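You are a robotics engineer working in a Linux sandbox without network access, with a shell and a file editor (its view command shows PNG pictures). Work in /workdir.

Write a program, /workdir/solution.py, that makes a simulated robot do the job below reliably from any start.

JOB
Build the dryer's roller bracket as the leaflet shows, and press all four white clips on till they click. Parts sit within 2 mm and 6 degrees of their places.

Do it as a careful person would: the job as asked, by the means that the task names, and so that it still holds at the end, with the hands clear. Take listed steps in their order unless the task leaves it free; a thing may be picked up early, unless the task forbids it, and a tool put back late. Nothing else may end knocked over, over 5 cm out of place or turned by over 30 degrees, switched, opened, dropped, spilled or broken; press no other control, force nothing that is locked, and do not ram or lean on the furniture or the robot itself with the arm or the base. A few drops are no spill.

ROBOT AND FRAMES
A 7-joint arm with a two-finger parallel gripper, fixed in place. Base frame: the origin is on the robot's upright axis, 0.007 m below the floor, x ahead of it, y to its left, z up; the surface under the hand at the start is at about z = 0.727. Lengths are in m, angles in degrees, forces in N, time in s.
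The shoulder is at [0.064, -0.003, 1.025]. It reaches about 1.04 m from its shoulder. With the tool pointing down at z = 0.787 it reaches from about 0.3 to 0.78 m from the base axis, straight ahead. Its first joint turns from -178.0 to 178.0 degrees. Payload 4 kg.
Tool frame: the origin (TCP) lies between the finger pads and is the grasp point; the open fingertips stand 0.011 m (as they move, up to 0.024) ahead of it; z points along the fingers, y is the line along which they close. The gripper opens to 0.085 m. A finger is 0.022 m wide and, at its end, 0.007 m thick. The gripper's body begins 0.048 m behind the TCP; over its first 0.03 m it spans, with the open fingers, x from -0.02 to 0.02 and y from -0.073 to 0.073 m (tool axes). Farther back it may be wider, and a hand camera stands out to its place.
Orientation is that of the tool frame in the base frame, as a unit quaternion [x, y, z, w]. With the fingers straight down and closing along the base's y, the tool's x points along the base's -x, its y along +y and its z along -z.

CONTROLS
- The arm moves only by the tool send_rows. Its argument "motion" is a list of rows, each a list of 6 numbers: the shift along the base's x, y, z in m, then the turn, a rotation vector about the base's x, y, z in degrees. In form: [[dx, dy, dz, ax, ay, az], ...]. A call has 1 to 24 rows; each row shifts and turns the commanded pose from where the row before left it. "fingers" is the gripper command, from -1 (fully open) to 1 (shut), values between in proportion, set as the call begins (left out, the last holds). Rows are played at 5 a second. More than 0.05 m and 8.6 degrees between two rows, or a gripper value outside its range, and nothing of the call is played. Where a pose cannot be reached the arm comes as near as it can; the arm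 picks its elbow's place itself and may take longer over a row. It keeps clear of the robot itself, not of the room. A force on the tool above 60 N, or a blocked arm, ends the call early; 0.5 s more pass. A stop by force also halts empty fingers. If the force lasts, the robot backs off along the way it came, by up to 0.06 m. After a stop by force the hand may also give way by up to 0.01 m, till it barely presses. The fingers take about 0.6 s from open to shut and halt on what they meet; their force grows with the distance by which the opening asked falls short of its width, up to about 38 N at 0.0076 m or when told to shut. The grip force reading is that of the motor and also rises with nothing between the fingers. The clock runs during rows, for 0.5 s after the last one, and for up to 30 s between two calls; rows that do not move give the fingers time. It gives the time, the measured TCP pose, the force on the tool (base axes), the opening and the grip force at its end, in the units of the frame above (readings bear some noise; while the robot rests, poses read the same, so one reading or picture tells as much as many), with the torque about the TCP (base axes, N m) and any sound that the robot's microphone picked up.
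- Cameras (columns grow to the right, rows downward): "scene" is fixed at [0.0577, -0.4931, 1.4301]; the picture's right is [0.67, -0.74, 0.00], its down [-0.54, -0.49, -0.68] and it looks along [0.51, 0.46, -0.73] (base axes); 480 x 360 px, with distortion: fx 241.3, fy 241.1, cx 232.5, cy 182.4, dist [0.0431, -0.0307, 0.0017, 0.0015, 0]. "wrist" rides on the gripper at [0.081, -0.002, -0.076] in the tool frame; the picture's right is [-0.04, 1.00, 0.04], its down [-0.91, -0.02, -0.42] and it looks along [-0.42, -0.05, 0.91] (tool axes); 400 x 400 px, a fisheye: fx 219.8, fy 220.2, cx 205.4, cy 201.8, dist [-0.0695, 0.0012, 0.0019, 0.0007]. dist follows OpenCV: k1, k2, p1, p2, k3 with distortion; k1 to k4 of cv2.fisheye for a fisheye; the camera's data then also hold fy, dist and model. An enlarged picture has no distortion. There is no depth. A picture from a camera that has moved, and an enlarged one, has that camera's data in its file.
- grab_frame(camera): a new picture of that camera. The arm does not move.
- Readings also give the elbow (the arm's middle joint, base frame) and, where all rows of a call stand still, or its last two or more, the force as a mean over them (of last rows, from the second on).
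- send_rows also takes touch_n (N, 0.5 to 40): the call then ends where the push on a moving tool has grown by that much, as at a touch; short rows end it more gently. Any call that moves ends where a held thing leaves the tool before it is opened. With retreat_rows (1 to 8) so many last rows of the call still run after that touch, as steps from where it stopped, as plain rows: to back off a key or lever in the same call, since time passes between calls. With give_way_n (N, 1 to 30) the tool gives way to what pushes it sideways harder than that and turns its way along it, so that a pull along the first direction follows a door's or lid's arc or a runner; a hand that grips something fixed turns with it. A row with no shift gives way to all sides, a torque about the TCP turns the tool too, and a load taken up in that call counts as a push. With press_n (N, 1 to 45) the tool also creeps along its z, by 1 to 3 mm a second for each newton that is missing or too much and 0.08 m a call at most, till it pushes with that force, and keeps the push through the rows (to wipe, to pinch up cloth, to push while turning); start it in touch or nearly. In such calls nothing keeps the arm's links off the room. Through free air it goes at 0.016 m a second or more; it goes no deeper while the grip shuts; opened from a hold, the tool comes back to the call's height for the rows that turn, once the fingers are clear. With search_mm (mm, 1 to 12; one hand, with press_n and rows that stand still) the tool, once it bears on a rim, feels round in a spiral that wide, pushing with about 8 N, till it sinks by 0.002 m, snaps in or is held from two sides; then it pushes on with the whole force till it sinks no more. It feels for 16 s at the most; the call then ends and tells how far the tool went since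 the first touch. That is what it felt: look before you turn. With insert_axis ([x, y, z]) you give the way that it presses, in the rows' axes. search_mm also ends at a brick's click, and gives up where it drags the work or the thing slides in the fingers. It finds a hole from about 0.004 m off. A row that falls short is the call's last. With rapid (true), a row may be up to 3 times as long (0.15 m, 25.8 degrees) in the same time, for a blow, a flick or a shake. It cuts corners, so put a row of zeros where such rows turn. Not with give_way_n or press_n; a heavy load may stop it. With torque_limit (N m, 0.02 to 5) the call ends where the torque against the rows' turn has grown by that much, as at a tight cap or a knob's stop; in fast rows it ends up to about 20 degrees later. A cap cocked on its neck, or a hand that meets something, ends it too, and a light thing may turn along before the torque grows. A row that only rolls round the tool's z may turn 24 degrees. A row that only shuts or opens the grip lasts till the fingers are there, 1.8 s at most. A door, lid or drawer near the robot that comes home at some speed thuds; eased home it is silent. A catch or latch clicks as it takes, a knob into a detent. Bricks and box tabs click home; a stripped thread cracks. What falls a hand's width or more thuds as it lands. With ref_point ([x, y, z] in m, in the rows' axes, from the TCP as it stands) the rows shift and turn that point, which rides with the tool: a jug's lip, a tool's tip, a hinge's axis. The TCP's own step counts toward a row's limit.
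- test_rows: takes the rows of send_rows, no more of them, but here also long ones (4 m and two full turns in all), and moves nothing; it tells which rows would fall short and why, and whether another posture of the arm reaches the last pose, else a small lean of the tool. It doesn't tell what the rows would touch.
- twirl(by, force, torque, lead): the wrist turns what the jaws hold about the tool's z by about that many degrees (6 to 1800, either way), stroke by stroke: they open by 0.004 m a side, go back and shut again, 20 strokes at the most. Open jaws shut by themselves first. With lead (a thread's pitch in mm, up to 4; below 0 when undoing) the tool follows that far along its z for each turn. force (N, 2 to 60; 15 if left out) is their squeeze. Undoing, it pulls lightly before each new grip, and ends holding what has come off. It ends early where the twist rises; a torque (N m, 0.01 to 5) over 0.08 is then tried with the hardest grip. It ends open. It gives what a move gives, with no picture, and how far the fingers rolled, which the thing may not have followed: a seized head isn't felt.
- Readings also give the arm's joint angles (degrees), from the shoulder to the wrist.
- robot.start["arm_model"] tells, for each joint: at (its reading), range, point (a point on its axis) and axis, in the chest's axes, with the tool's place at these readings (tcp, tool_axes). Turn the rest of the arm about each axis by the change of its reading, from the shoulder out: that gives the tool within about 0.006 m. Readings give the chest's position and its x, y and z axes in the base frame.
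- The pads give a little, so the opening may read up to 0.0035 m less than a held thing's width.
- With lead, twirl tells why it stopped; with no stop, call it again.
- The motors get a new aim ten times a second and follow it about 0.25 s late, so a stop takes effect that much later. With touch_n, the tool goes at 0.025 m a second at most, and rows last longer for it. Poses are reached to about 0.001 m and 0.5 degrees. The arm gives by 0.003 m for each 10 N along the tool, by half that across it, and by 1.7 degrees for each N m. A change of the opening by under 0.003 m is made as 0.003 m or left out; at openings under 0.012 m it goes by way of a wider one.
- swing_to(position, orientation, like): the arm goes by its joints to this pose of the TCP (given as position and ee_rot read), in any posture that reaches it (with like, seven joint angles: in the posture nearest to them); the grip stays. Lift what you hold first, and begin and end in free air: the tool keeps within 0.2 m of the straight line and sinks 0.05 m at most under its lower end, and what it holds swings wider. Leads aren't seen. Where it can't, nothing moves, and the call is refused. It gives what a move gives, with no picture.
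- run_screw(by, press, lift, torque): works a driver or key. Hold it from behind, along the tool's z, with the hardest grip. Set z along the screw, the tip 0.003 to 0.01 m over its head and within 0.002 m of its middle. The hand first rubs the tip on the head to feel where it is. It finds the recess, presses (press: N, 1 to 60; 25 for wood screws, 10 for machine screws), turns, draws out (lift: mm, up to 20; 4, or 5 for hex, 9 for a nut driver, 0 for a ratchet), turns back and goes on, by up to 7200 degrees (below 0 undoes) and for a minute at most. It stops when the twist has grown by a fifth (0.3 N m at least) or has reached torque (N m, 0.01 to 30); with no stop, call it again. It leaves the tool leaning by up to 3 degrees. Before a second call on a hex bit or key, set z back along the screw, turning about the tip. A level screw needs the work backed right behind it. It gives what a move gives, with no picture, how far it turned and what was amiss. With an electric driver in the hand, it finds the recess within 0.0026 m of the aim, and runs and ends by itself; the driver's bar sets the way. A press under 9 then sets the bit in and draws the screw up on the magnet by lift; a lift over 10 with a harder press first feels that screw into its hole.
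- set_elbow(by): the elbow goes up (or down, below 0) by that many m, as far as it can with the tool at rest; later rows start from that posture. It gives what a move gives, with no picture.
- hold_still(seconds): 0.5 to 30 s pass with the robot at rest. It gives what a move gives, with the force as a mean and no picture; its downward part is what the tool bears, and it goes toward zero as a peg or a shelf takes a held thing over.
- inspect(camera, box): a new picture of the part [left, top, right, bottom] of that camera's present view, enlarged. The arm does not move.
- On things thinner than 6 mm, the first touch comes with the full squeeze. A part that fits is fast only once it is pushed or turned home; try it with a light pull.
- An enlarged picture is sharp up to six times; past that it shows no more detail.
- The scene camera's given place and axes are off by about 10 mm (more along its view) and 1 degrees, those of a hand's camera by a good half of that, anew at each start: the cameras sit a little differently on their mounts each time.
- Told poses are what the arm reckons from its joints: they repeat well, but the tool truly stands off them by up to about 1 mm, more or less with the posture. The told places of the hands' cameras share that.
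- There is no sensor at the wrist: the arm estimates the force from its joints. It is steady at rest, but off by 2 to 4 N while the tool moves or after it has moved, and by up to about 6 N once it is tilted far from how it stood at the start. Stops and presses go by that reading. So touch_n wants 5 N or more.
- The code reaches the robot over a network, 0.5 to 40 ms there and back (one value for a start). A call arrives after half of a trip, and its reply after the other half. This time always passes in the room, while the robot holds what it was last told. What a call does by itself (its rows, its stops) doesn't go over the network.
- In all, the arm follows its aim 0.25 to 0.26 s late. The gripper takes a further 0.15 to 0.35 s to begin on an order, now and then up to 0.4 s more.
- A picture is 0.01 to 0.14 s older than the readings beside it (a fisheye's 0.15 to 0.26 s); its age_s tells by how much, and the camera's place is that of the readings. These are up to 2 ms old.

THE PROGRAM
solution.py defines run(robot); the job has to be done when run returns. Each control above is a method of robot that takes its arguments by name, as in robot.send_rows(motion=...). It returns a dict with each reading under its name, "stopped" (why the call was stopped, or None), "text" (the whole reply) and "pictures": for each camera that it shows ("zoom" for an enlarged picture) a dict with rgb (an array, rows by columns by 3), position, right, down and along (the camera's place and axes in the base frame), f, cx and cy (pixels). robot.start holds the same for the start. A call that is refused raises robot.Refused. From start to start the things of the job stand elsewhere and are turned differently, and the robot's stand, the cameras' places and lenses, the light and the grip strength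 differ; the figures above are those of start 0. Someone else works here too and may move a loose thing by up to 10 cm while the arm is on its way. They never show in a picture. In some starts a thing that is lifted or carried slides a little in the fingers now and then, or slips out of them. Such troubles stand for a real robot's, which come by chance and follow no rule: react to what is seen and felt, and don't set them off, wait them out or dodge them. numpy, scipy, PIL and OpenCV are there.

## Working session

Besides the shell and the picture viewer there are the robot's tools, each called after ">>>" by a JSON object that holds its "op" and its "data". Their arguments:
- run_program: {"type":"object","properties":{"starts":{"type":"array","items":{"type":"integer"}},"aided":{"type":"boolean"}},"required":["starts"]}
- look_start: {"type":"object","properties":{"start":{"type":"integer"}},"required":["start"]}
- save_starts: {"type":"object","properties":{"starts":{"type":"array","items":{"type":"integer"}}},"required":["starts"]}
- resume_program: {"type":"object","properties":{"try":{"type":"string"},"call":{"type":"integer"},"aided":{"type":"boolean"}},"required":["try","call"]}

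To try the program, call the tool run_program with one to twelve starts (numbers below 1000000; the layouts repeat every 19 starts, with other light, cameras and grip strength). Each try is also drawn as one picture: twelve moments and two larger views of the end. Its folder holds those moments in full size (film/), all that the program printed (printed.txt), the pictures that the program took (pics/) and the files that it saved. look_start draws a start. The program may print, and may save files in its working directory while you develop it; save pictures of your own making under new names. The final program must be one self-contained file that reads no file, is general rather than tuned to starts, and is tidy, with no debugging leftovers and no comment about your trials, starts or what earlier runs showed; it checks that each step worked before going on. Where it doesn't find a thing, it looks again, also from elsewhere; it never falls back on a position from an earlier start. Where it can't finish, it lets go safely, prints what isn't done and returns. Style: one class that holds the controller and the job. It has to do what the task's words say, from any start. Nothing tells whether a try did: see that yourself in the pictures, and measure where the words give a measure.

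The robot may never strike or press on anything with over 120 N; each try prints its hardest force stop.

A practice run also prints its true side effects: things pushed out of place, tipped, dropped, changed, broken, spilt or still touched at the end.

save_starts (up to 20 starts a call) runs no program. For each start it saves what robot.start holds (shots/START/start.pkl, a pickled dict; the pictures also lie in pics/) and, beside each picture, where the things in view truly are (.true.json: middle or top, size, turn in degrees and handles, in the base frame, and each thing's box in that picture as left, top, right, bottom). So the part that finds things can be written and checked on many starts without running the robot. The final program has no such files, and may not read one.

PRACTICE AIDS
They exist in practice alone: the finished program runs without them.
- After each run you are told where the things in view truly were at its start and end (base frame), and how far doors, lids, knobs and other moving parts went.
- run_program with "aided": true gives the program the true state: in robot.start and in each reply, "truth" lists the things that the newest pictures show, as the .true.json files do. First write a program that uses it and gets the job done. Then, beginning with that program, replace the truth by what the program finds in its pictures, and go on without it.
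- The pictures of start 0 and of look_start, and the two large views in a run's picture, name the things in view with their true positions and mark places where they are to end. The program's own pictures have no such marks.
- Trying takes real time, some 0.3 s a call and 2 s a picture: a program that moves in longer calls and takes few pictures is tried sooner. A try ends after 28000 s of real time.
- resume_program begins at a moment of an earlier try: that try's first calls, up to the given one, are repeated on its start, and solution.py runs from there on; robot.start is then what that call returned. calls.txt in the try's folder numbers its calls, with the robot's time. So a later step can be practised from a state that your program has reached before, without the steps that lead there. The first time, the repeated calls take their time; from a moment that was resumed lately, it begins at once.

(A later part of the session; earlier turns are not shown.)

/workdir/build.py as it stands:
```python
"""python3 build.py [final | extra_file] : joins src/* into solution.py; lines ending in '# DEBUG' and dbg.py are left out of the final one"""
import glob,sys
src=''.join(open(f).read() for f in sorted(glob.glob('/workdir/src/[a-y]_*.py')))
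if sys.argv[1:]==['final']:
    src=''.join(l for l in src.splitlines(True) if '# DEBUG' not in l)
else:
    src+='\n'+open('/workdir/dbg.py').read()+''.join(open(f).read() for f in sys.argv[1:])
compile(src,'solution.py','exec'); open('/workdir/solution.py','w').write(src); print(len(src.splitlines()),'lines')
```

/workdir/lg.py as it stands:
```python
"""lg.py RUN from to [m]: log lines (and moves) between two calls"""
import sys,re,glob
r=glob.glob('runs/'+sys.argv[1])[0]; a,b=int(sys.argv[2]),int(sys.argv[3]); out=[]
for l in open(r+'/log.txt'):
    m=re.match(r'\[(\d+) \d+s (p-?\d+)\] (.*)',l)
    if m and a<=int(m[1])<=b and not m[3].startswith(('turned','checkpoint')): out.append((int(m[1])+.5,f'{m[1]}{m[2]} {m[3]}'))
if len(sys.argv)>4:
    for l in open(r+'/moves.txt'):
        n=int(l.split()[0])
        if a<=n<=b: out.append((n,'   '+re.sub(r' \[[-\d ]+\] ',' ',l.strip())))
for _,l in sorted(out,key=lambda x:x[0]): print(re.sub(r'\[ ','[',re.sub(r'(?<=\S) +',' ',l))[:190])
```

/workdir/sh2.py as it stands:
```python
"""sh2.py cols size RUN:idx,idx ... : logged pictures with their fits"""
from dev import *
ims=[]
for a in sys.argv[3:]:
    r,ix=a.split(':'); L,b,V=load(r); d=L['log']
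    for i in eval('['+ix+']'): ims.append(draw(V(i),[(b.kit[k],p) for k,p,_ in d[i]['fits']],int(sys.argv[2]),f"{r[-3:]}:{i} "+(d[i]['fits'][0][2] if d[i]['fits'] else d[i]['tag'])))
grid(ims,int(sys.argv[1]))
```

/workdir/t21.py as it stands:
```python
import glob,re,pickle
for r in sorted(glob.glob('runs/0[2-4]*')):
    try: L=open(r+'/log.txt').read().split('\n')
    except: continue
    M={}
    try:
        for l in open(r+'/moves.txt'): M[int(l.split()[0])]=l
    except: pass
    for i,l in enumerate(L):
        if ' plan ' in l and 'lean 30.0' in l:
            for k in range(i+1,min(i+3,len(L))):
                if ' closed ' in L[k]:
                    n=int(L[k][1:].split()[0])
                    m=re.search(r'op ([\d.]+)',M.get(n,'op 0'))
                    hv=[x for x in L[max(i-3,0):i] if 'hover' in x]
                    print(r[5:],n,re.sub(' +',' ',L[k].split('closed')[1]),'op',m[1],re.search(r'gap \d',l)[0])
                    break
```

```bash
cd /workdir && cat x_drop.py x_t.py st.py
```

```text
_put_on = BracketBuilder.put_on
DROPPED = []
def _dropping(self, step):
    if DROPPED.count(step) >= TIMES.get(step.kind, 0) or not self.holding(): return _put_on(self, step)
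    DROPPED.append(step); TRIES[0] = 0
    rng = np.random.default_rng(int(abs(self.hand[0, 3]) * 1000))
    over = self.seat(step.post, top_of(step) + 14) @ self.best_turn(step, self.held.grip) @ self.held.grip
    yaw = heading(over[:3, 0])
    a, b = (shifted(self.raised(over), -45 * direction(yaw) + s * direction(yaw + 90)) for s in (-55, 55))
    leg = rng.choice(4, p=[.4, .35, .15, .1])
    if leg == 0: self.move(shifted(self.aim, -rng.uniform(0, 1) * max(self.aim[2, 3] - LOW[0] - 8, 0) * UP))
    ends = [self.aim, self.aim, a, b, over]
    if leg > 1: self.move(*ends[2:leg + 1], rest=3)
    rows = self.rows_between(self.aim, ends[leg + 1], 35); k = int(rng.uniform(0, 1) * len(rows))
    if k: self.send(rows[:k])
    w = self.held.width
    self.send((rows[k:k + 4] + [STILL] * 4)[:4], opening=w + 8)
    self.send([STILL] * 2, opening=max(w - 10, 0))
    self.trace('TESTDROP', step.kind, leg, self.hand[:3, 3])
    return False
BracketBuilder.put_on = _dropping

TRIES = [0]; LOW = [0]; _take = BracketBuilder.take; _close = BracketBuilder.close_on; _mount = BracketBuilder.mount_part
def _t(self, *a):
    TRIES[0] += 1
    if TRIES[0] > 9: raise RuntimeError('too many tries')
    return _take(self, *a)
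def _c(self, *a): LOW[0] = self.aim[2, 3]; return _close(self, *a)
def _m(self, step):
    TRIES[0] = 0
    if not any(TIMES.get(s.kind) for s in STEPS[len(self.done):]): raise RuntimeError('test over')
    return _mount(self, step)
BracketBuilder.take = _t; BracketBuilder.close_on = _c; BracketBuilder.mount_part = _m
TIMES = dict(clip=1)
"""st.py GLOB: one short string per step. X drop, f found/F none, e/E examine, h/H hover, c/C closed, S setdown, D drag, U hung, V survey, s/Z seated, p/P post"""
import re,sys,glob
for r in sorted(glob.glob('runs/'+sys.argv[1])):
    out=[];last=None
    for l in open(r+'/log.txt'):
        m=re.match(r'\[(\d+) \d+s p(-?\d+)\] (.*)',l)
        if not m:
            if 'Error' in l and not l.startswith(' '): out.append(['',l.strip()])
            continue
        t=m[3]; w=t.split(); n=[float(x) for x in re.findall(r'-?\d+\.?\d*',t)]; c=''
        if w[0]=='=====':
            if t!=last: out.append([f"{w[1][2:5]}@{m[1]}",''])
            else: c='|'
            last=t
        elif w[0]=='TESTDROP': c='X'+w[2]
        elif w[0] in('found','examine'): c=w[0][0].upper() if 'NONE' in t else ('(%d)'%n[-1] if w[0]=='examine' and n[-1]>12 else '')
        elif w[0]=='hover': c='H'*(n[0]<.35 or n[-1]>1.5)
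        elif w[0]=='closed': c='c' if -4.5<n[0]<3 else 'C'
        elif w[0]=='seated': c='Z'*(n[0]<.53 or abs(n[3]-.3)>1.5+2.4*(w[1]=='clip'))
        elif w[0]=='post': c='P'*(n[0]<.35 or n[-1]>1.2)
        elif w[0]=='HUNG': c='U'*('NONE' not in t)
        else: c=dict(SETDOWN='S',DRAG='D',loose='V').get(w[0],'')
        if out: out[-1][1]+=c
    print('##',r[5:],len(out),'steps;',*[f'{a}:{b}' for a,b in out if not re.fullmatch(r'c(X\dZ?E?(\|c)?)?',b)])
```

```bash
cd /workdir && echo "TIMES = dict(washer=2)" > x_t.py && python3 build.py x_drop.py x_t.py
```

```text
1897 lines
```

>>> {"op": "run_program", "data": {"starts": [256,216,18,403,407,305]}}

```text
start 256: the program ran to its end; ended at 1225 s after 716 calls; force stops 3, the hardest at 73 N; side effects: none; picture: runs/054_start256/film.png
truly, at the start (base frame, m): dryer roller bracket middle [0.472, -0.516, 0.764], turned -123.0 degrees; bronze bushing middle [0.519, -0.152, 0.726], turned -141.0 degrees; red fiber washer middle [0.528, -0.275, 0.742], turned 32.0 degrees; black drum roller middle [0.582, -0.086, 0.731], turned 151.0 degrees; red fiber washer middle [0.572, -0.234, 0.742], turned -115.0 degrees; bronze bushing middle [0.248, -0.362, 0.726], turned 131.0 degrees; red fiber washer middle [0.244, -0.545, 0.742], turned -168.0 degrees; black drum roller middle [0.185, -0.668, 0.742], turned -69.0 degrees; red fiber washer middle [0.199, -0.586, 0.742], turned -133.0 degrees; bronze bushing middle [0.699, -0.136, 0.726], turned 29.0 degrees; idler arm middle [0.403, -0.425, 0.756], turned -137.0 degrees; red fiber washer middle [0.481, -0.32, 0.742], turned 62.0 degrees; yellow idler pulley middle [0.3, -0.478, 0.741], turned -169.0 degrees; white retaining clip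 middle [0.613, -0.282, 0.742], turned -144.0 degrees; white retaining clip middle [0.247, -0.628, 0.742], turned -118.0 degrees; white retaining clip middle [0.615, -0.188, 0.742], turned -128.0 degrees
truly, at the end (base frame, m): dryer roller bracket middle [0.472, -0.517, 0.764], turned -123.0 degrees; black drum roller middle [0.534, -0.422, 0.775], turned 118.0 degrees; red fiber washer middle [0.534, -0.421, 0.786], turned -47.0 degrees; red fiber washer middle [0.41, -0.611, 0.786], turned -50.0 degrees; black drum roller middle [0.41, -0.612, 0.775], turned -42.0 degrees; idler arm middle [0.461, -0.512, 0.779], turned -123.0 degrees; yellow idler pulley middle [0.452, -0.525, 0.778], turned -142.0 degrees; white retaining clip middle [0.613, -0.282, 0.742], turned -144.0 degrees; white retaining clip middle [0.247, -0.628, 0.742], turned -118.0 degrees; white retaining clip middle [0.615, -0.188, 0.742], turned -128.0 degrees; white retaining clip middle [0.152, -0.626, 0.742], turned -148.0 degrees; dryer parts board middle [0.459, -0.487, 0.734], turned -137.0 degrees; leaflet middle [0.42, -0.895, 0.853], turned -136.0 degrees; white guest towel middle [0.818, -0.737, 0.844], its own corners [[0.889, -0.652, 0.73], [0.723, -0.792, 0.733], [0.746, -0.826, 0.755], [0.905, -0.677, 0.751]], 11% lying open
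12 RuntimeError('test over')

start 216: the program ran to its end; ended at 1133 s after 734 calls; force stops 2, the hardest at 67 N; side effects: none; picture: runs/054_start216/film.png
truly, at the start (base frame, m): dryer roller bracket middle [0.756, 0.134, 0.771], turned -74.0 degrees; bronze bushing middle [0.503, 0.36, 0.732], turned 156.0 degrees; red fiber washer middle [0.607, 0.326, 0.749], turned 77.0 degrees; black drum roller middle [0.686, 0.447, 0.748], turned 174.0 degrees; red fiber washer middle [0.605, 0.389, 0.749], turned 107.0 degrees; bronze bushing middle [0.694, -0.035, 0.744], turned -160.0 degrees; red fiber washer middle [0.624, -0.072, 0.749], turned -85.0 degrees; black drum roller middle [0.708, -0.245, 0.748], turned -93.0 degrees; red fiber washer middle [0.625, -0.133, 0.749], turned -86.0 degrees; bronze bushing middle [0.655, 0.545, 0.732], turned 96.0 degrees; idler arm middle [0.626, 0.128, 0.763], turned 110.0 degrees; red fiber washer middle [0.61, 0.259, 0.749], turned 75.0 degrees; yellow idler pulley middle [0.751, -0.123, 0.747], turned -159.0 degrees; white retaining clip middle [0.67, 0.387, 0.748], turned -88.0 degrees; white retaining clip middle [0.692, -0.128, 0.748], turned -86.0 degrees; white retaining clip middle [0.598, 0.451, 0.748], turned -73.0 degrees
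truly, at the end (base frame, m): dryer roller bracket middle [0.757, 0.134, 0.771], turned -74.0 degrees; red fiber washer middle [0.789, 0.022, 0.794], turned -71.0 degrees; black drum roller middle [0.724, 0.245, 0.782], turned 160.0 degrees; red fiber washer middle [0.725, 0.245, 0.794], turned 92.0 degrees; black drum roller middle [0.789, 0.023, 0.782], turned -2.0 degrees; idler arm middle [0.747, 0.127, 0.786], turned -74.0 degrees; yellow idler pulley middle [0.751, 0.112, 0.785], turned -127.0 degrees; white retaining clip middle [0.67, 0.387, 0.748], turned -88.0 degrees; white retaining clip middle [0.692, -0.128, 0.748], turned -86.0 degrees; white retaining clip middle [0.598, 0.451, 0.748], turned -73.0 degrees; white retaining clip middle [0.626, -0.197, 0.748], turned -80.0 degrees; dryer parts board middle [0.725, 0.131, 0.74], turned -88.0 degrees; leaflet middle [0.998, -0.187, 0.859], turned -86.0 degrees; white guest towel middle [1.149, 0.235, 0.895], its own corners [[1.133, 0.345, 0.779], [1.145, 0.127, 0.779], [1.168, 0.126, 0.806], [1.154, 0.344, 0.805]], 11% lying open
12 RuntimeError('test over')

start 18: the program ran to its end; ended at 969 s after 571 calls; force stops 0; side effects: none; picture: runs/054_start18/film.png
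truly, at the start (base frame, m): dryer roller bracket middle [0.71, 0.033, 0.764], turned -93.0 degrees; bronze bushing middle [0.515, 0.222, 0.736], turned 36.0 degrees; red fiber washer middle [0.545, 0.262, 0.741], turned 61.0 degrees; black drum roller middle [0.573, 0.479, 0.729], turned 114.0 degrees; red fiber washer middle [0.544, 0.323, 0.741], turned 90.0 degrees; bronze bushing middle [0.452, 0.09, 0.724], turned 153.0 degrees; red fiber washer middle [0.54, -0.144, 0.741], turned 103.0 degrees; black drum roller middle [0.466, -0.214, 0.729], turned 33.0 degrees; red fiber washer middle [0.541, -0.205, 0.741], turned -87.0 degrees; bronze bushing middle [0.421, 0.197, 0.724], turned -76.0 degrees; idler arm middle [0.563, 0.073, 0.755], turned 86.0 degrees; red fiber washer middle [0.544, 0.194, 0.741], turned -73.0 degrees; yellow idler pulley middle [0.536, -0.067, 0.74], turned 153.0 degrees; white retaining clip middle [0.61, 0.323, 0.74], turned -68.0 degrees; white retaining clip middle [0.606, -0.204, 0.74], turned -93.0 degrees; white retaining clip middle [0.542, 0.389, 0.74], turned -108.0 degrees
truly, at the end (base frame, m): dryer roller bracket middle [0.71, 0.033, 0.764], turned -93.0 degrees; red fiber washer middle [0.545, 0.262, 0.741], turned 61.0 degrees; black drum roller middle [0.716, 0.151, 0.775], turned 51.0 degrees; red fiber washer middle [0.638, 0.021, 0.731], turned -130.0 degrees; black drum roller middle [0.704, -0.084, 0.775], turned 60.0 degrees; idler arm middle [0.699, 0.031, 0.779], turned -93.0 degrees; yellow idler pulley middle [0.698, 0.014, 0.778], turned 163.0 degrees; white retaining clip middle [0.61, 0.323, 0.74], turned -68.0 degrees; white retaining clip middle [0.606, -0.204, 0.74], turned -93.0 degrees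; white retaining clip middle [0.542, 0.389, 0.74], turned -108.0 degrees; white retaining clip middle [0.536, -0.271, 0.74], turned -97.0 degrees; dryer parts board middle [0.653, 0.058, 0.732], turned -90.0 degrees; leaflet middle [0.907, -0.254, 0.851], turned -92.0 degrees
10 RuntimeError('too many tries')

start 403: the program ran to its end; ended at 1478 s after 1083 calls; force stops 2, the hardest at 60 N; side effects: none; picture: runs/054_start403/film.png
truly, at the start (base frame, m): dryer roller bracket middle [0.69, 0.02, 0.76], turned -106.0 degrees; bronze bushing middle [0.37, 0.253, 0.72], turned 36.0 degrees; red fiber washer middle [0.555, 0.245, 0.737], turned 104.0 degrees; black drum roller middle [0.484, 0.181, 0.725], turned 41.0 degrees; red fiber washer middle [0.557, 0.308, 0.737], turned -104.0 degrees; bronze bushing middle [0.484, 0.032, 0.72], turned 13.0 degrees; red fiber washer middle [0.541, -0.166, 0.737], turned -62.0 degrees; black drum roller middle [0.593, -0.293, 0.737], turned -129.0 degrees; red fiber washer middle [0.539, -0.231, 0.737], turned 85.0 degrees; bronze bushing middle [0.433, 0.364, 0.72], turned 23.0 degrees; idler arm middle [0.561, 0.051, 0.752], turned -90.0 degrees; red fiber washer middle [0.553, 0.176, 0.737], turned -94.0 degrees; yellow idler pulley middle [0.462, -0.159, 0.724], turned 79.0 degrees; white retaining clip middle [0.623, 0.304, 0.737], turned -74.0 degrees; white retaining clip middle [0.607, -0.23, 0.737], turned -105.0 degrees; white retaining clip middle [0.555, 0.374, 0.737], turned -104.0 degrees
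truly, at the end (base frame, m): dryer roller bracket middle [0.69, 0.02, 0.76], turned -106.0 degrees; bronze bushing middle [0.693, 0.073, 0.752], turned -11.0 degrees; black drum roller middle [0.723, 0.135, 0.771], turned 41.0 degrees; red fiber washer middle [0.722, 0.135, 0.783], turned -95.0 degrees; black drum roller middle [0.657, -0.095, 0.771], turned -115.0 degrees; red fiber washer middle [0.694, 0.071, 0.764], turned 108.0 degrees; idler arm middle [0.679, 0.02, 0.776], turned -106.0 degrees; yellow idler pulley middle [0.674, 0.004, 0.774], turned 107.0 degrees; white retaining clip middle [0.623, 0.304, 0.737], turned -74.0 degrees; white retaining clip middle [0.607, -0.23, 0.737], turned -105.0 degrees; white retaining clip middle [0.555, 0.374, 0.737], turned -104.0 degrees; white retaining clip middle [0.534, -0.297, 0.737], turned -100.0 degrees
11 RuntimeError('no loose washer was found')

start 407: the program ran to its end; ended at 1773 s after 979 calls; force stops 0; side effects: none; picture: runs/054_start407/film.png
truly, at the start (base frame, m): dryer roller bracket middle [0.711, 0.038, 0.769], turned -88.0 degrees; bronze bushing middle [0.474, 0.272, 0.73], turned 106.0 degrees; red fiber washer middle [0.576, 0.229, 0.746], turned 94.0 degrees; black drum roller middle [0.579, 0.429, 0.741], turned 85.0 degrees; red fiber washer middle [0.574, 0.291, 0.746], turned 86.0 degrees; bronze bushing middle [0.46, 0.019, 0.73], turned -33.0 degrees; red fiber washer middle [0.576, -0.166, 0.746], turned -89.0 degrees; black drum roller middle [0.622, -0.318, 0.746], turned -27.0 degrees; red fiber washer middle [0.577, -0.227, 0.746], turned -117.0 degrees; bronze bushing middle [0.613, 0.374, 0.741], turned -45.0 degrees; idler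 arm middle [0.585, 0.045, 0.76], turned 92.0 degrees; red fiber washer middle [0.575, 0.164, 0.746], turned -101.0 degrees; yellow idler pulley middle [0.518, -0.047, 0.734], turned 106.0 degrees; white retaining clip middle [0.639, 0.288, 0.746], turned -103.0 degrees; white retaining clip middle [0.64, -0.225, 0.746], turned -86.0 degrees; white retaining clip middle [0.571, 0.356, 0.746], turned -64.0 degrees
truly, at the end (base frame, m): dryer roller bracket middle [0.711, 0.038, 0.769], turned -88.0 degrees; black drum roller middle [0.715, -0.077, 0.78], turned 12.0 degrees; red fiber washer middle [0.65, -0.111, 0.749], turned -162.0 degrees; bronze bushing middle [0.698, 0.086, 0.761], turned -31.0 degrees; red fiber washer middle [0.707, 0.153, 0.791], turned -57.0 degrees; black drum roller middle [0.707, 0.153, 0.78], turned 68.0 degrees; idler arm middle [0.698, 0.034, 0.786], turned -87.0 degrees; yellow idler pulley middle [0.698, 0.017, 0.784], turned 109.0 degrees; white retaining clip middle [0.639, 0.288, 0.746], turned -103.0 degrees; white retaining clip middle [0.64, -0.225, 0.746], turned -86.0 degrees; white retaining clip middle [0.571, 0.356, 0.746], turned -64.0 degrees; dryer parts board middle [0.683, 0.031, 0.738], turned -90.0 degrees
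11 RuntimeError('too many tries')

start 305: the program ran to its end; ended at 983 s after 590 calls; force stops 0; side effects: none; picture: runs/054_start305/film.png
truly, at the start (base frame, m): dryer roller bracket middle [0.689, 0.116, 0.763], turned -77.0 degrees; bronze bushing middle [0.468, 0.211, 0.724], turned 75.0 degrees; red fiber washer middle [0.511, 0.274, 0.74], turned 115.0 degrees; black drum roller middle [0.427, 0.379, 0.728], turned 46.0 degrees; red fiber washer middle [0.504, 0.336, 0.74], turned 116.0 degrees; bronze bushing middle [0.588, 0.121, 0.735], turned 101.0 degrees; red fiber washer middle [0.558, -0.129, 0.74], turned -92.0 degrees; black drum roller middle [0.623, -0.263, 0.74], turned -174.0 degrees; red fiber washer middle [0.566, -0.192, 0.74], turned 101.0 degrees; bronze bushing middle [0.569, 0.23, 0.735], turned -29.0 degrees; idler arm middle [0.56, 0.059, 0.755], turned 103.0 degrees; red fiber washer middle [0.519, 0.207, 0.74], turned 88.0 degrees; yellow idler pulley middle [0.704, -0.18, 0.739], turned -123.0 degrees; white retaining clip middle [0.57, 0.342, 0.74], turned -75.0 degrees; white retaining clip middle [0.631, -0.18, 0.74], turned -67.0 degrees; white retaining clip middle [0.493, 0.399, 0.74], turned -73.0 degrees
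truly, at the end (base frame, m): dryer roller bracket middle [0.689, 0.116, 0.763], turned -77.0 degrees; red fiber washer middle [0.716, 0.001, 0.786], turned 26.0 degrees; black drum roller middle [0.661, 0.23, 0.774], turned 30.0 degrees; bronze bushing middle [0.666, 0.162, 0.755], turned 98.0 degrees; black drum roller middle [0.716, 0.002, 0.774], turned -130.0 degrees; idler arm middle [0.656, 0.099, 0.771], turned -75.0 degrees; yellow idler pulley middle [0.658, 0.083, 0.772], turned -105.0 degrees; white retaining clip middle [0.631, -0.18, 0.74], turned -67.0 degrees; white retaining clip middle [0.57, -0.256, 0.74], turned -101.0 degrees; dryer parts board middle [0.645, 0.085, 0.731], turned -83.0 degrees; leaflet middle [0.937, -0.207, 0.851], turned -85.0 degrees; small red t-shirt middle [0.698, -0.409, 0.756], its own corners (two of the hem, then the upper outer ends) [[0.621, -0.422, 0.724], [0.681, -0.409, 0.724], [0.751, -0.494, 0.729], [0.624, -0.354, 0.724]], the middle of its top edge [0.793, -0.42, 0.725], 19% lying open; white wash tub middle [0.701, -0.417, 0.747], turned -83.0 degrees
12 RuntimeError('test over')
```

```bash
cd /workdir && python3 st.py '054*'; python3 t21.py | tail -30
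```

```text
## 054_start18 12 steps; was@157:cX0|cX1|(46)D|c was@236:cX0|cX1|c was@295:cX1|cX0|c was@432:cX0|(25)cX1|D|D||D|D|||D|| :RuntimeError: too many tries
## 054_start216 13 steps; was@158:cX0|cX3ZE||cPS|||||cPZU|c was@320:cX0|cX0|c was@379:cX1||D|cX0||cPZU|C was@571:cX1|cX1|c was@633:cX1|C||cX0|cPZU|C :RuntimeError: test over
## 054_start256 13 steps; was@161:cX1|cX0|c was@228:cX1|C|D|C|cX1|C|C|c was@343:cX1|C|cX0|cS|cZU|EZU|c was@544:cX0|cX0|c was@604:V(43)cX1|cX1|C|C|C|c :RuntimeError: test over
## 054_start305 13 steps; was@161:cX1|cX0|c was@229:cX0|cX3ZE|cZ was@296:cX0|cX1|(50)c rol@362:H|c was@448:cX0|cX0|c was@511:cX3ZE|C|cX2|(44)c :RuntimeError: test over
## 054_start403 13 steps; was@156:cX1F|cX0|c was@229:cX0|cX3ZE|c was@301:cX0|C|cX1|C|E|(48)H|c was@483:V(51)cX1|(18)H|(20)cX2|C|c was@582:VFFFFFFFFFFVFFFFFFFFFFFFFFFFFFF :RuntimeError: no loose washer was found
## 054_start407 13 steps; was@157:cX0|cX0|c was@216:cX2|E|cX0|c was@294:cX1||cX3ZE|c|||c|c rol@461:(13)c pul@487:cPPP was@544:cX0|cX0|c was@606:V(15)F|V(16)|VFFE|V(16)F|V(16)F|V(14)F|VF|VF|VF|V :RuntimeError: too many tries
035_start18 283  -0.93 43.6 [ 0.47 -0. 1.36] [-2.3, 2.7, 4.8] op 25.1 gap 8
035_start18 333  -0.93 36.8 [ 0.24 -0.01 2.76] [-1.2, 5.2, 8.7] op 25.1 gap 8
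035_start18 506  -0.93 43.3 [0.19 0.11 2.2 ] [0.1, 0.8, 4.6] op 25.1 gap 8
035_start216 409  -0.77 35.7 [0.27 0.07 0.41] [-2.1, -1.8, 1.0] op 24.8 gap 8
035_start256 254  -9.97 0.1 [-0.79 -1.33 1.83] [0.9, -1.2, 4.0] op 15.2 gap 8
035_start256 264  -9.97 0.0 [-1.47 -2.48 3.93] [0.0, -2.8, 9.6] op 15.2 gap 8
035_start256 274  -0.77 40.4 [-0.58 -0.58 1.04] [1.6, -0.7, 2.6] op 24.4 gap 8
035_start256 574  -0.77 33.8 [-0.16 0.16 1.04] [1.4, 1.1, 4.3] op 24.4 gap 3
048_start256 239  -10.26 0.3 [-0.58 -1. 2.22] [2.2, -2.6, 4.4] op 14.9 gap 8
048_start256 249  -10.26 0.1 [-0.81 -1.4 1.82] [1.6, -1.0, 4.3] op 14.9 gap 8
048_start256 259  -10.26 0.1 [-0.73 -1.23 2.12] [0.4, -2.2, 5.3] op 14.9 gap 8
048_start256 269  -10.26 0.1 [-1.17 -1.99 3.81] [-0.1, -2.6, 6.4] op 14.9 gap 8
048_start256 280  -10.26 0.2 [-0.05 -0.09 0.32] [0.9, -0.5, 1.5] op 14.9 gap 8
048_start256 296  -10.26 0.3 [0.38 0.67 2.88] [2.0, 1.2, 4.8] op 14.9 gap 8
048_start256 310  -10.26 0.0 [-0.23 -0.39 0.84] [1.0, -1.6, 2.3] op 14.9 gap 8
048_start256 323  -10.26 0.0 [-1.16 -2. 2.73] [2.3, -1.9, 5.1] op 14.9 gap 8
048_start256 333  -0.76 33.2 [-0.22 -0.22 1.46] [0.1, -0.5, 4.5] op 24.4 gap 8
048_start256 381  -8.66 0.2 [-0.12 -0.46 0.95] [1.5, -1.6, 3.9] op 16.5 gap 8
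048_start256 391  -0.76 39.7 [-0.27 -0.48 1.06] [0.6, 0.9, 4.0] op 24.4 gap 8
```

```bash
cd /workdir && grep -h "passed its limit" runs/054*/moves.txt | sed -E 's/ \[[-0-9 ]+\] / /' | cut -c1-250; python3 lg.py 054_start18 455 580 | cut -c1-130 | grep -v -E "found|candidates|====="
```

```text
216 close_on<_c<take<_t 4 [0. 0. 0.] {'fingers': 0.6332457538286307} [683.7 257.  785.8] F [-2.7, 0.2, 3.8] op 24.8 0.1 ['stops so far: 1, the hardest at 65 N', 'stopped in row 1: the force on the tool passed its limit at 65 N (the readings are from 
489 close_on<_c<take<_t 4 [0. 0. 0.] {'fingers': 0.6332457538286307} [751.3 112.  799.4] F [-1.6, -0.7, 2.2] op 15.5 0.0 ['stops so far: 2, the hardest at 67 N', 'stopped in row 1: the force on the tool passed its limit at 67 N (the readings are from
286 close_on<_c<take<_t 4 [0. 0. 0.] {'fingers': 0.6432518624531671} [ 344.5 -582.3  759.3] F [0.8, -0.1, 3.6] op 23.8 0.0 ['stops so far: 1, the hardest at 60 N', 'stopped in row 1: the force on the tool passed its limit at 60 N (the readings are fr
665 close_on<_c<take<_t 4 [0. 0. 0.] {'fingers': 0.6435946803844752} [ 339.8 -587.9  758.6] F [1.9, 0.8, 0.4] op 14.9 0.2 ['stops so far: 2, the hardest at 60 N', 'stopped in row 1: the force on the tool passed its limit at 60 N (the readings are fro
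676 close_on<_c<take<_t 4 [0. 0. 0.] {'fingers': 0.6435946803844752} [ 345.4 -571.   760.3] F [1.8, 2.9, 4.1] op 11.6 0.0 ['stops so far: 3, the hardest at 73 N', 'stopped in row 4: the force on the tool passed its limit at 73 N (the readings are fro
357 close_on<_c<take<_t 4 [0. 0. 0.] {'fingers': 0.6137175782498643} [625.  -93.5 773.1] F [-0.2, 1.3, 0.4] op 13.3 0.1 ['stops so far: 1, the hardest at 60 N', 'stopped in row 1: the force on the tool passed its limit at 60 N (the readings are from 
553 close_on<_c<take<_t 4 [0. 0. 0.] {'fingers': 0.6146921298533314} [649.  147.  754.3] F [1.7, -1.9, 3.4] op 7.3 0.0 ['stops so far: 2, the hardest at 60 N', 'stopped in row 1: the force on the tool passed its limit at 60 N (the readings are from a
457p135 closed -0.54 37.3 [0.09 0.34 0.28] [-0.7, 0.3, -0.7]
462p135 TESTDROP washer 1 [674. 72.2 844.3]
462p135 felt False 34.44
467p138 zoom washer 0.98 [639.63 28.77 729.9 ] tilt 1.18
470p139 examine washer 1.0 [640.27 28.91 729.71] tilt 0.05
475p140 hover washer 0.93 [-0.01 0.15 0.26] miss 0.30
475p140 DRAG washer [0. 0. 22.43] 5 [-23.49 8.55 0. ]
485p142 zoom washer 1.0 [638.91 29.53 730.38] tilt 0.41
487p143 examine washer 1.0 [639.01 29.21 730.05] tilt 0.04
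489p144 hover washer 0.61 [-0.01 0.18 0.42] miss 0.36
489p144 DRAG washer [-3.36 -27.01 23.15] 0 [-5.21 29.54 0. ]
498p146 zoom washer 1.0 [639.21 34. 730.26] tilt 0.54
500p147 examine washer 1.0 [639.43 33.9 729.91] tilt 0.11
502p148 hover washer 0.92 [0. 0.05 -0.15] miss 0.11
502p148 plan 61.99 43.65 gap 8 lean 15.0 slack 230.29
508p149 examine washer 1.0 [639.59 33.82 729.63] tilt 0.14
510p150 hover washer 0.6 [-0.02 0.11 1.33] miss 0.24
510p150 DRAG washer [0. 0. 22.43] 5 [-19.15 -16.07 0. ]
519p152 zoom washer 1.0 [639.97 34.76 730.3 ] tilt 0.18
521p153 examine washer 1.0 [640.3 34.8 729.99] tilt 0.13
524p154 hover washer 0.91 [-0. -0.1 -0.34] miss 0.19
524p154 DRAG washer [-3.36 27.01 23.89] 0 [-5.21 -29.54 0. ]
534p156 zoom washer 1.0 [638.1 21.64 730.31] tilt 0.94
536p157 examine washer 1.0 [638.44 21.52 729.99] tilt 0.06
538p158 hover washer 0.95 [0. 0.09 -0.45] miss 0.17
538p158 plan 51.42 33.09 gap 8 lean 15.0 slack 231.97
544p159 examine washer 1.0 [638.27 21.46 729.6 ] tilt 0.02
546p160 hover washer 0.95 [0.01 0.13 -0.46] miss 0.25
546p160 plan 47.45 29.12 gap 8 lean 15.0 slack 232.16
552p161 examine washer 1.0 [638.27 21.65 729.69] tilt 0.11
554p162 hover washer 0.94 [-0. 0.05 0.08] miss 0.10
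554p162 DRAG washer [-0. 0. 22.43] 5 [-19.15 -16.07 0. ]
563p164 zoom washer 1.0 [637.6 21.68 730.36] tilt 0.42
565p165 examine washer 1.0 [637.89 21.63 729.68] tilt 0.08
567p166 hover washer 0.95 [-0.01 0.1 0.52] miss 0.21
567p166 plan 43.17 24.85 gap 8 lean 15.0 slack 232.5
```

```bash
cd /workdir && python3 lg.py 054_start407 606 720 | cut -c1-130 | grep -v -E "found|=====|loose" | head -30; python3 lg.py 054_start403 156 185 | cut -c1-130
```

```text
606p192 seated washer 0.94 [-0.1 0.07 0.43] miss 0.31
626p202 mat 745.0 274.0 scale 310.8 310.69
626p202 bracket [710.82 37.61 735.51] -88.01 [0.31 0.32 0.37 0.53 0.32 0.53]
628p203 examine washer 0.72 [707.71 152.64 792.48] tilt 15.11
630p204 hover washer 0.81 [-0.08 0.28 -3.32] miss 0.27
642p215 candidates
662p225 mat 745.0 274.0 scale 310.69 310.69
662p225 bracket [710.68 37.83 735.64] -88.11 [0.4 0.53 0.37 0.53 0.3 0.52]
664p226 examine washer 0.7 [707.68 152.46 792.34] tilt 16.11
666p227 hover washer 0.86 [0.08 0.24 -3.26] miss 0.08
668p228 hover washer 0.85 [0.04 0.12 -1.37] miss 0.36
688p238 mat 745.0 274.0 scale 310.69 310.69
688p238 bracket [710.77 37.73 735.66] -88.2 [0.3 0.31 0.37 0.52 0.35 0.52]
701p250 candidates
713p261 candidates
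719p266 zoom washer 0.85 [648.76 -110.47 747.95] tilt 90.92
719p266 candidates 0.85
156p52 seated arm 0.75 [0.33 -0.32 0.47] miss 0.06
156p52 ===== ('washer', 'first shaft', 32.6)
158p53 examine washer 0.94 [538.52 -230.26 737.15] tilt 0.24
160p54 hover washer 0.92 [0.01 -0.08 -1.07] miss 0.12
160p54 plan 0.01 0.0 gap 8 lean 0.0 slack 202.36
163p54 closed 0.08 32.7 [0.33 -0.19 0.06] [0.1, 1.3, 0.5]
168p54 TESTDROP washer 1 [692.6 70.9 837.9]
168p54 felt False 58.14
172p56 zoom washer 0.8 [552.51 176.48 736.58] tilt 0.27
179p63 zoom washer 0.92 [693.79 71.31 761.09] tilt 0.59
180p64 zoom washer 0.68 [554.39 246.43 738. ] tilt 66.66
185p69 found washer NONE
185p69 candidates
185p69 ===== ('washer', 'first shaft', 32.6)
```

```bash
cd /workdir && python3 lg.py 054_start407 719 980 | cut -c1-130 | grep -v -E "found|=====|loose|mat |bracket " | head -30; python3 sh2.py 4 380 054_start18:137,139,148,166 054_start403:55,63 054_start407:203,204,265,266,267,268
```

```text
719p266 zoom washer 0.85 [648.76 -110.47 747.95] tilt 90.92
719p266 candidates 0.85
721p267 examine washer NONE
724p269 zoom washer 0.54 [649.03 -109.65 748.32] tilt 89.99
736p281 candidates 0.54
758p292 examine washer 0.72 [707.8 152.65 792.28] tilt 16.36
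760p293 hover washer 0.81 [-0.01 0.25 -3.69] miss 0.29
762p294 hover washer 0.89 [0.06 0.01 0.42] miss 0.19
773p304 candidates
795p315 examine washer 0.72 [707.62 152.4 792.53] tilt 16.4
797p316 hover washer 0.81 [0.08 0.24 -3.4 ] miss 0.12
809p327 candidates
834p338 examine washer 0.73 [707.71 152.42 792.56] tilt 14.47
836p339 hover washer 0.71 [-0.01 0.21 -4.07] miss 0.22
847p349 candidates
869p360 examine washer 0.87 [707.51 152.66 789.39] tilt 0.78
871p361 hover washer 0.9 [-0.07 -0.08 -1.46] miss 0.10
883p372 candidates
908p383 examine washer 0.93 [707.38 152.67 789.12] tilt 0.91
910p384 hover washer 0.91 [-0.06 0.02 -1.43] miss 0.28
922p395 candidates
944p406 examine washer 0.93 [707.54 152.66 789.64] tilt 11.7
946p407 hover washer 0.72 [0.04 0.01 -0.75] miss 0.11
958p418 candidates
```

View /workdir/v/m.png

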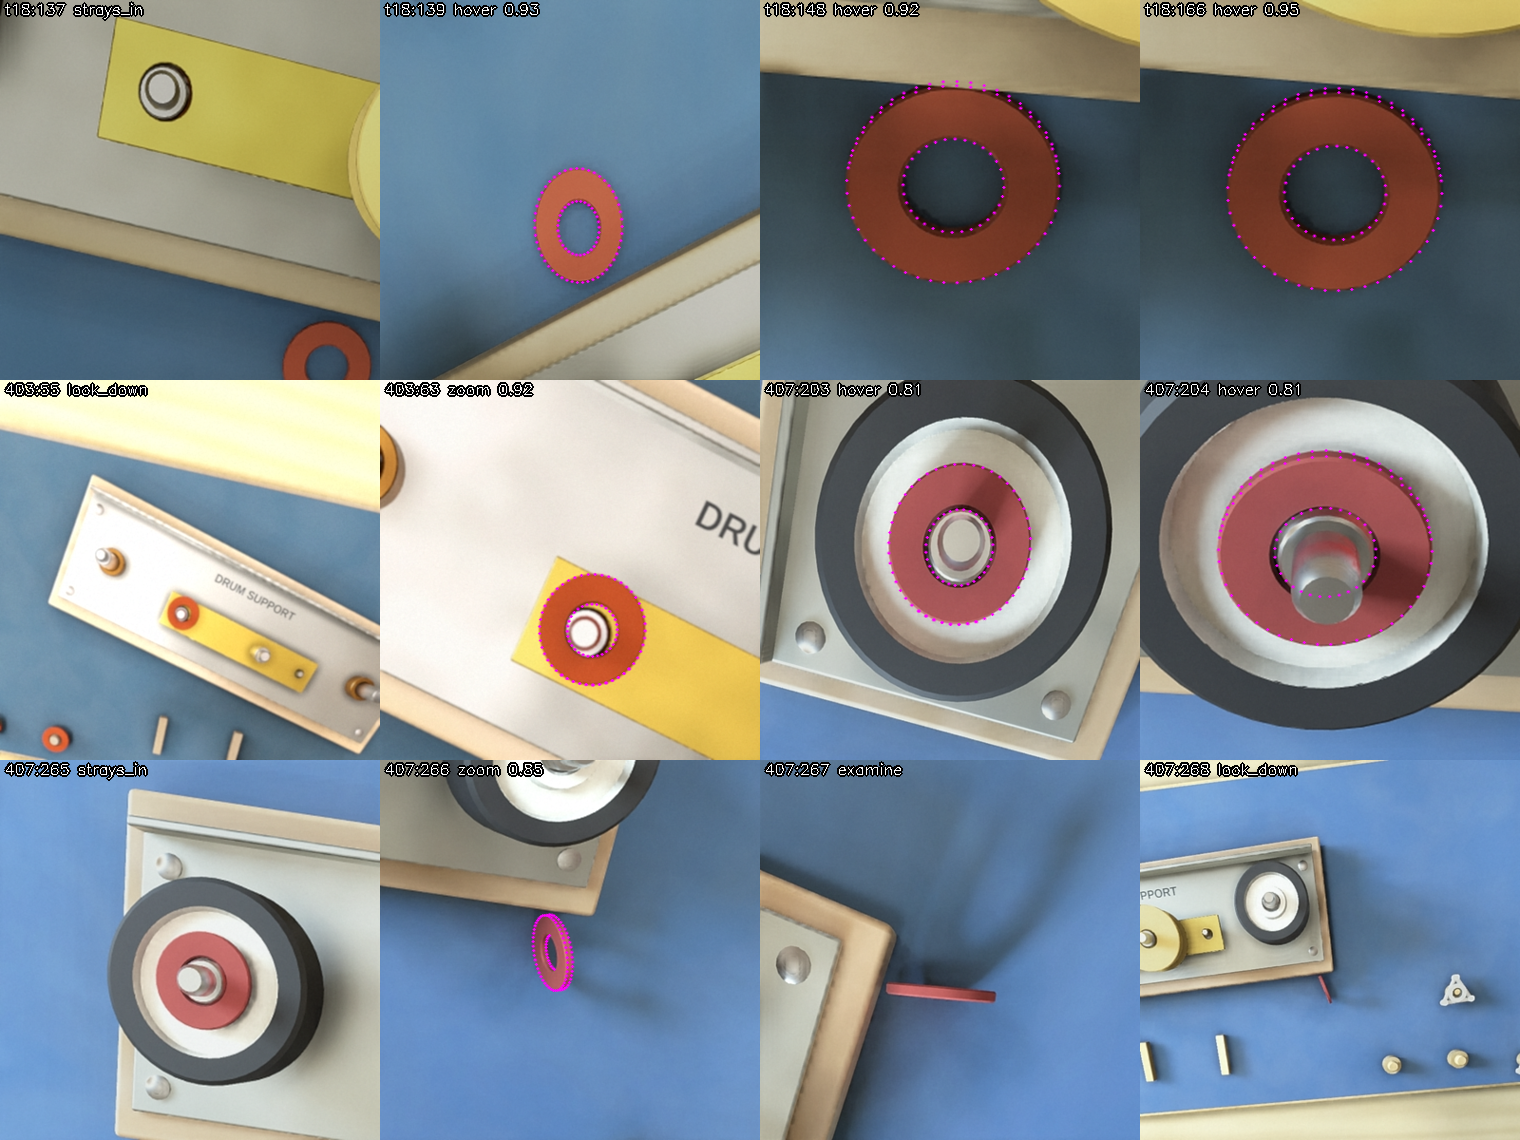

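```bash
cd /workdir && sed -n 22,36p src/g_find.py; sed -n 68,167p src/g_find.py; sed -n 193,213p src/g_find.py
```

```text
    def middle(self, kind, pose):
        return carry(pose, PARTS[kind].height / 2 * self.scale * UP)

    def points_of(self, part):
        return carry(part.pose, self.kit[part.kind].points)

    def seat(self, post, height):
        """The pose at a height on a post."""
        return self.bracket @ pose_at(np.array([POSTS[post].x, POSTS[post].y, height]) * self.scale)

    def mounted(self):
        """Shapes and poses of what is on the bracket."""
        return [(self.kit[kind], self.seat(post, height)) for kind, post, height in self.done]


    def stray_places(self, view, kind):
        """The places where a view may show a part that lies in any way."""
        size = PARTS[kind]
        height = self.level + size.radius
        peaks = likely_places(view, kind, self.kit[kind], height, tipped=True)
        if kind == "clip":
            peaks += white_spots(view, height)
        floors = size.peg, -MAT_THICKNESS, POSTS["pivot"].shoulder, POSTS["stud"].shoulder
        return self.level_places(view, kind, floors) + [point for _, point in peaks + lumps(view, size.radius, height)]

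    def spot(self, view, kind):
        """The parts of a kind that lie on their pegs, the mat or the table in a view from above."""
        margin = 0.7 * PARTS[kind].radius
        found = [self.identify(view, kind, point, 12)
                 for point in spaced(self.level_places(view, kind, (PARTS[kind].peg, -MAT_THICKNESS)))
                 if shows(view, point, margin) and not self.scenery(point)]
        return [part for part in found if part and shows(view, self.middle(kind, part.pose), margin)]

    def covers(self, kind, pose, part):
        """Whether a part's middle lies inside a thing, so that it can only be a detail of that."""
        offset = local(pose, self.middle(part.kind, part.pose))[:2] / self.scale
        if kind == "arm":
            return over_arm(offset) and part.kind in ("arm", "bushing")
        return norm(offset) < (PARTS[kind].radius if kind == part.kind and not PARTS[kind].peg else 11)

    def is_mounted(self, part):
        return any(self.covers(kind, self.seat(post, height), part) for kind, post, height in self.done)

    def is_loose(self, part):
        return any(other is part for other in self.loose)

    def is_new(self, part):
        return not (self.is_mounted(part) or any(self.covers(other.kind, other.pose, part) for other in self.loose))

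    def remember(self, parts):
        """Adds those parts to the loose ones that are neither known nor mounted."""
        for part in sorted(filter(None, parts), key=lambda part: (part.kind != "arm", -part.score)):
            if self.is_new(part):
                self.loose.append(part)

    def look_down(self, point):
        """A view of the table around a point, from as nearly above it as the arm can get."""
        bearing = self.bearing(point)
        below = point + max(330 - norm((point - self.shoulder)[:2]), 0) * direction(bearing)
        goals = [self.above(below, 330, bearing, lean) for lean in (10, 25, 40)]
        goal = next((goal for goal in goals if self.slack(goal) > 20), self.within_reach(goals[-1]))
        self.travel(goal, opening=None if self.holding() else FULL_OPENING)
        return self.close_view(point, 140)

    def views_of(self, places):
        return [self.look_down(carry(self.mat.pose, (x, y, 0))) for x, y in places]

    def measure_mat(self, plan):
        """Takes the mat's place and size from a plan that covers it."""
        blueness = excess(plan.rgb, 2, 0)
        blue = blueness > 0.5 * np.median(blueness[depth_in(self.mat, plan.points) > 0])
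        mat = max(blobs(plan, ndimage.binary_opening(blue, iterations=2)), key=lambda blob: blob.area)
        self.trace("mat", mat.length, mat.width, "scale", self.scale * 330, mat.length / MAT_LENGTH * 330)  # DEBUG
        if abs(mat.length / MAT_LENGTH - self.scale) < 0.015:
            mat.pose = mat.pose @ pose_at(yaw=180 * (mat.pose[:3, 1] @ self.mat.pose[:3, 1] < 0))
            self.mat, self.scale = mat, mat.length / MAT_LENGTH
            self.kit = make_kit(self.scale)

    def map_fixtures(self, plan, middle, radius):
        """Notes anew what stands on the mat round a point, other than the parts that lie free."""
        raised = (excess(plan.rgb, 2, 0) < 0) & (depth_in(self.mat, plan.points) > 3) & plan.valid
        points = plan.points[::3, ::3][ndimage.binary_opening(raised, iterations=2)[::3, ::3]] + 12 * UP
        for part in filter(self.lies_free, self.loose):
            edges = self.points_of(part)
            away = norm((points[:, None] - edges)[..., :2]).min(axis=1)
            points = points[away > 4 + 0.4 * (edges[:, 2].max() - self.level)]
        self.fixtures = np.vstack([self.fixtures[norm((self.fixtures - middle)[:, :2]) > radius],
                                   points[norm((points - middle)[:, :2]) <= radius]])

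    def find_bracket(self, views):
        whole = mosaic(views, self.mat.pose[:3, 3] + 19 * self.scale * UP, 520, 1.5)
        poses = [pose_at(self.mat.pose[:3, 3], yaw) for yaw in range(180)]
        fits = [fit_shape(views, self.kit["bracket"], match.pose @ pose_at(yaw=flip), (3, 3, 0.5, 0, 0, 2))
                for match in search_shape(whole, self.kit["bracket"], poses, 380, 2.0)[:3] for flip in (0, 180)]
        best = max(fits, key=score_of)
        self.trace("bracket", best.pose[:3, 3], heading(best.pose[:3, 0]), np.array([f.score for f in fits]))  # DEBUG
        if best.score < FAINT:
            raise RuntimeError("the bracket was not found")
        self.bracket = best.pose

    def survey(self, places):
        """Looks the table over and finds the bracket and the loose parts anew."""
        views = self.views_of(places)
        plan = make_plan(mosaic(views, self.mat.pose[:3, 3], 520, 1.5), self.mat.pose, 440, 1.0)
        self.measure_mat(plan)
        self.find_bracket(views)
        start = carry(self.mat.pose, (0, 10 - self.mat.width / 2, 11 * self.scale))
        arm = self.identify(mosaic(views, start, 560, 1.5), "arm", start, 440, sharp_views=views)
        self.loose = []
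        self.remember([arm] + [part for view in views for kind in PARTS if kind != "arm"
                               for part in self.spot(view, kind)])
        self.map_fixtures(plan, self.mat.pose[:3, 3], np.inf)
        self.trace("loose", *[f"{p.kind[0]}{p.score * 100:.0f}" for p in self.loose])  # DEBUG

    def locate(self, views, kind, pose):
        """Measures a part that two views show near a pose."""
        shape = self.kit[kind]
        pose = max((fit_part(views, kind, shape, shifted(pose, lift * UP)) for lift in (0, -3, 3, -7, 7)),
                   key=score_of).pose
        if tilt_of(pose) < (1.5 if kind == "arm" else 5):
            pose = pose_at(pose[:3, 3], heading(pose[:3, 0]))
        return triangulate(views, shape, [pose, pose], PARTS[kind].height / 2 * self.scale * UP)

    def measure_post(self, name, hand):
        """Looks at a post from two sides and moves the bracket's pose onto it; tells whether it was seen."""
        shape, point = self.kit[name], self.seat(name, POSTS[name].shoulder)[:3, 3]
        for forward, aside in ((35, 55), (5, 60)):
            views = self.post_views(point, hand, 20, forward, aside)
            poses = [search_shape(view, shape, [self.bracket], 8, 0.25)[0].pose for view in views]
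            fit = triangulate(views, shape, poses, local(self.bracket, point + 4 * UP))
            self.mark(name, fit, "post", self.bracket, 2)  # DEBUG
            if fit.score > FAINT and fit.miss < 1.2 and abs(fit.pose[2, 3] - self.level) < 3:
                self.bracket = fit.pose
                return True
        return False
```

```bash
cd /workdir && python3 lg.py 054_start216 186 320 | cut -c1-120 | grep -v -E "found|candidates|=====|free " | head -70
```

```text
188p59 TESTDROP washer 3 [723.7 243.8 837.8]
188p59 felt False 48.32
194p61 seated washer 0.19 [0.39 -1.36 1.48] miss 0.15
196p62 examine washer NONE
196p62 HUNG washer NONE
199p64 zoom washer 0.99 [685.72 256.14 755.92] tilt 1.52
201p65 examine washer 0.99 [685.82 256.42 756.42] tilt 0.32
203p66 hover washer 0.99 [0.09 -0.14 -1.28] miss 0.34
203p66 plan 14.14 0.0 gap 8 lean 30.0 slack 201.08
208p67 examine washer 0.99 [686. 256.15 756.43] tilt 0.36
210p68 hover washer 0.98 [-0.05 0.17 -0.87] miss 0.35
210p68 plan 14.09 0.0 gap 8 lean 30.0 slack 201.01
216p68 closed -0.79 0.1 [0.95 0.04 5.01] [-2.7, 0.2, 3.8]
223p70 post first shaft 0.0 [0.16 -0.07 -0.25] miss 0.41
227p72 post first shaft 0.92 [0.44 -0.16 -0.66] miss 0.30
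229p73 held washer 0.19 [0.56 0.19 -0. ] [0. 0. 0.]
229p73 SETDOWN [757.73 371.21 768.56] 0.62 -52.0
231p73 felt False -29.73
237p76 zoom washer 0.76 [695.19 235.28 756.99] tilt 0.2
239p77 examine washer 1.0 [695.21 235.48 756.91] tilt 0.33
241p78 hover washer 0.98 [0.04 -0.01 -2.78] miss 0.09
241p78 plan 19.04 5.18 gap 8 lean 30.0 slack 212.27
246p79 examine washer 1.0 [695.2 235.68 756.4 ] tilt 0.2
248p80 hover washer 0.97 [0.04 -0.06 -0.94] miss 0.13
248p80 plan 18.82 4.58 gap 8 lean 30.0 slack 212.17
253p81 examine washer 1.0 [695.25 235.56 756.42] tilt 0.35
255p82 hover washer 0.98 [0.01 0.06 -1.88] miss 0.11
255p82 plan 18.56 4.52 gap 8 lean 30.0 slack 212.25
260p83 examine washer 1.0 [695.42 235.58 756.53] tilt 0.23
262p84 hover washer 0.98 [-0.02 0.1 -1.4 ] miss 0.20
262p84 plan 19.51 5.37 gap 8 lean 30.0 slack 212.09
267p85 examine washer 1.0 [695.43 235.8 756.4 ] tilt 0.26
269p86 hover washer 0.99 [-0.01 0.04 0.77] miss 0.06
269p86 plan 19.74 5.6 gap 8 lean 30.0 slack 211.89
272p86 closed -0.79 41.2 [0.57 0.33 2.21] [-1.6, -1.8, 2.5]
278p88 post first shaft 0.0 [0.02 -0.05 -0.17] miss 0.10
282p90 post first shaft 0.89 [-0.07 -0.2 0.1 ] miss 0.34
284p91 held washer 0.88 [0.64 0.3 -0. ] [0. 0. 0.]
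288p91 felt False 22.27
293p93 seated washer 0.0 [0.17 0.61 -0.79] miss 0.04
295p94 examine washer 0.7 [724.23 244.66 768.25] tilt 0.73
295p94 HUNG washer 0.7 [-0.15 0.31 0.15] [-0.8 -0.2 73.7]
297p95 examine washer 0.71 [724.51 244.74 767.59] tilt 0.52
299p96 hover washer 0.71 [-0.03 0.12 0.38] miss 0.22
299p96 plan 0.13 0.0 gap 8 lean 0.0 slack 23.28
302p96 closed 0.01 36.2 [0.23 0.06 0.02] [-1.0, -1.5, -0.1]
308p98 post first shaft 0.84 [0.03 0.35 -0.48] miss 0.41
310p99 held washer 0.76 [-0.18 0.03 0. ] [0. 0. 0.]
313p99 feel 1.0 [0.38 0.25 0.46] [-1.8, -1.9, 0.5]
314p99 lowered True [0.48 0.35 0.25] [-0.9, -1.0, -0.4]
314p99 felt True 3.54
320p101 seated washer 0.74 [0.71 -0.14 0.82] miss 0.08
```

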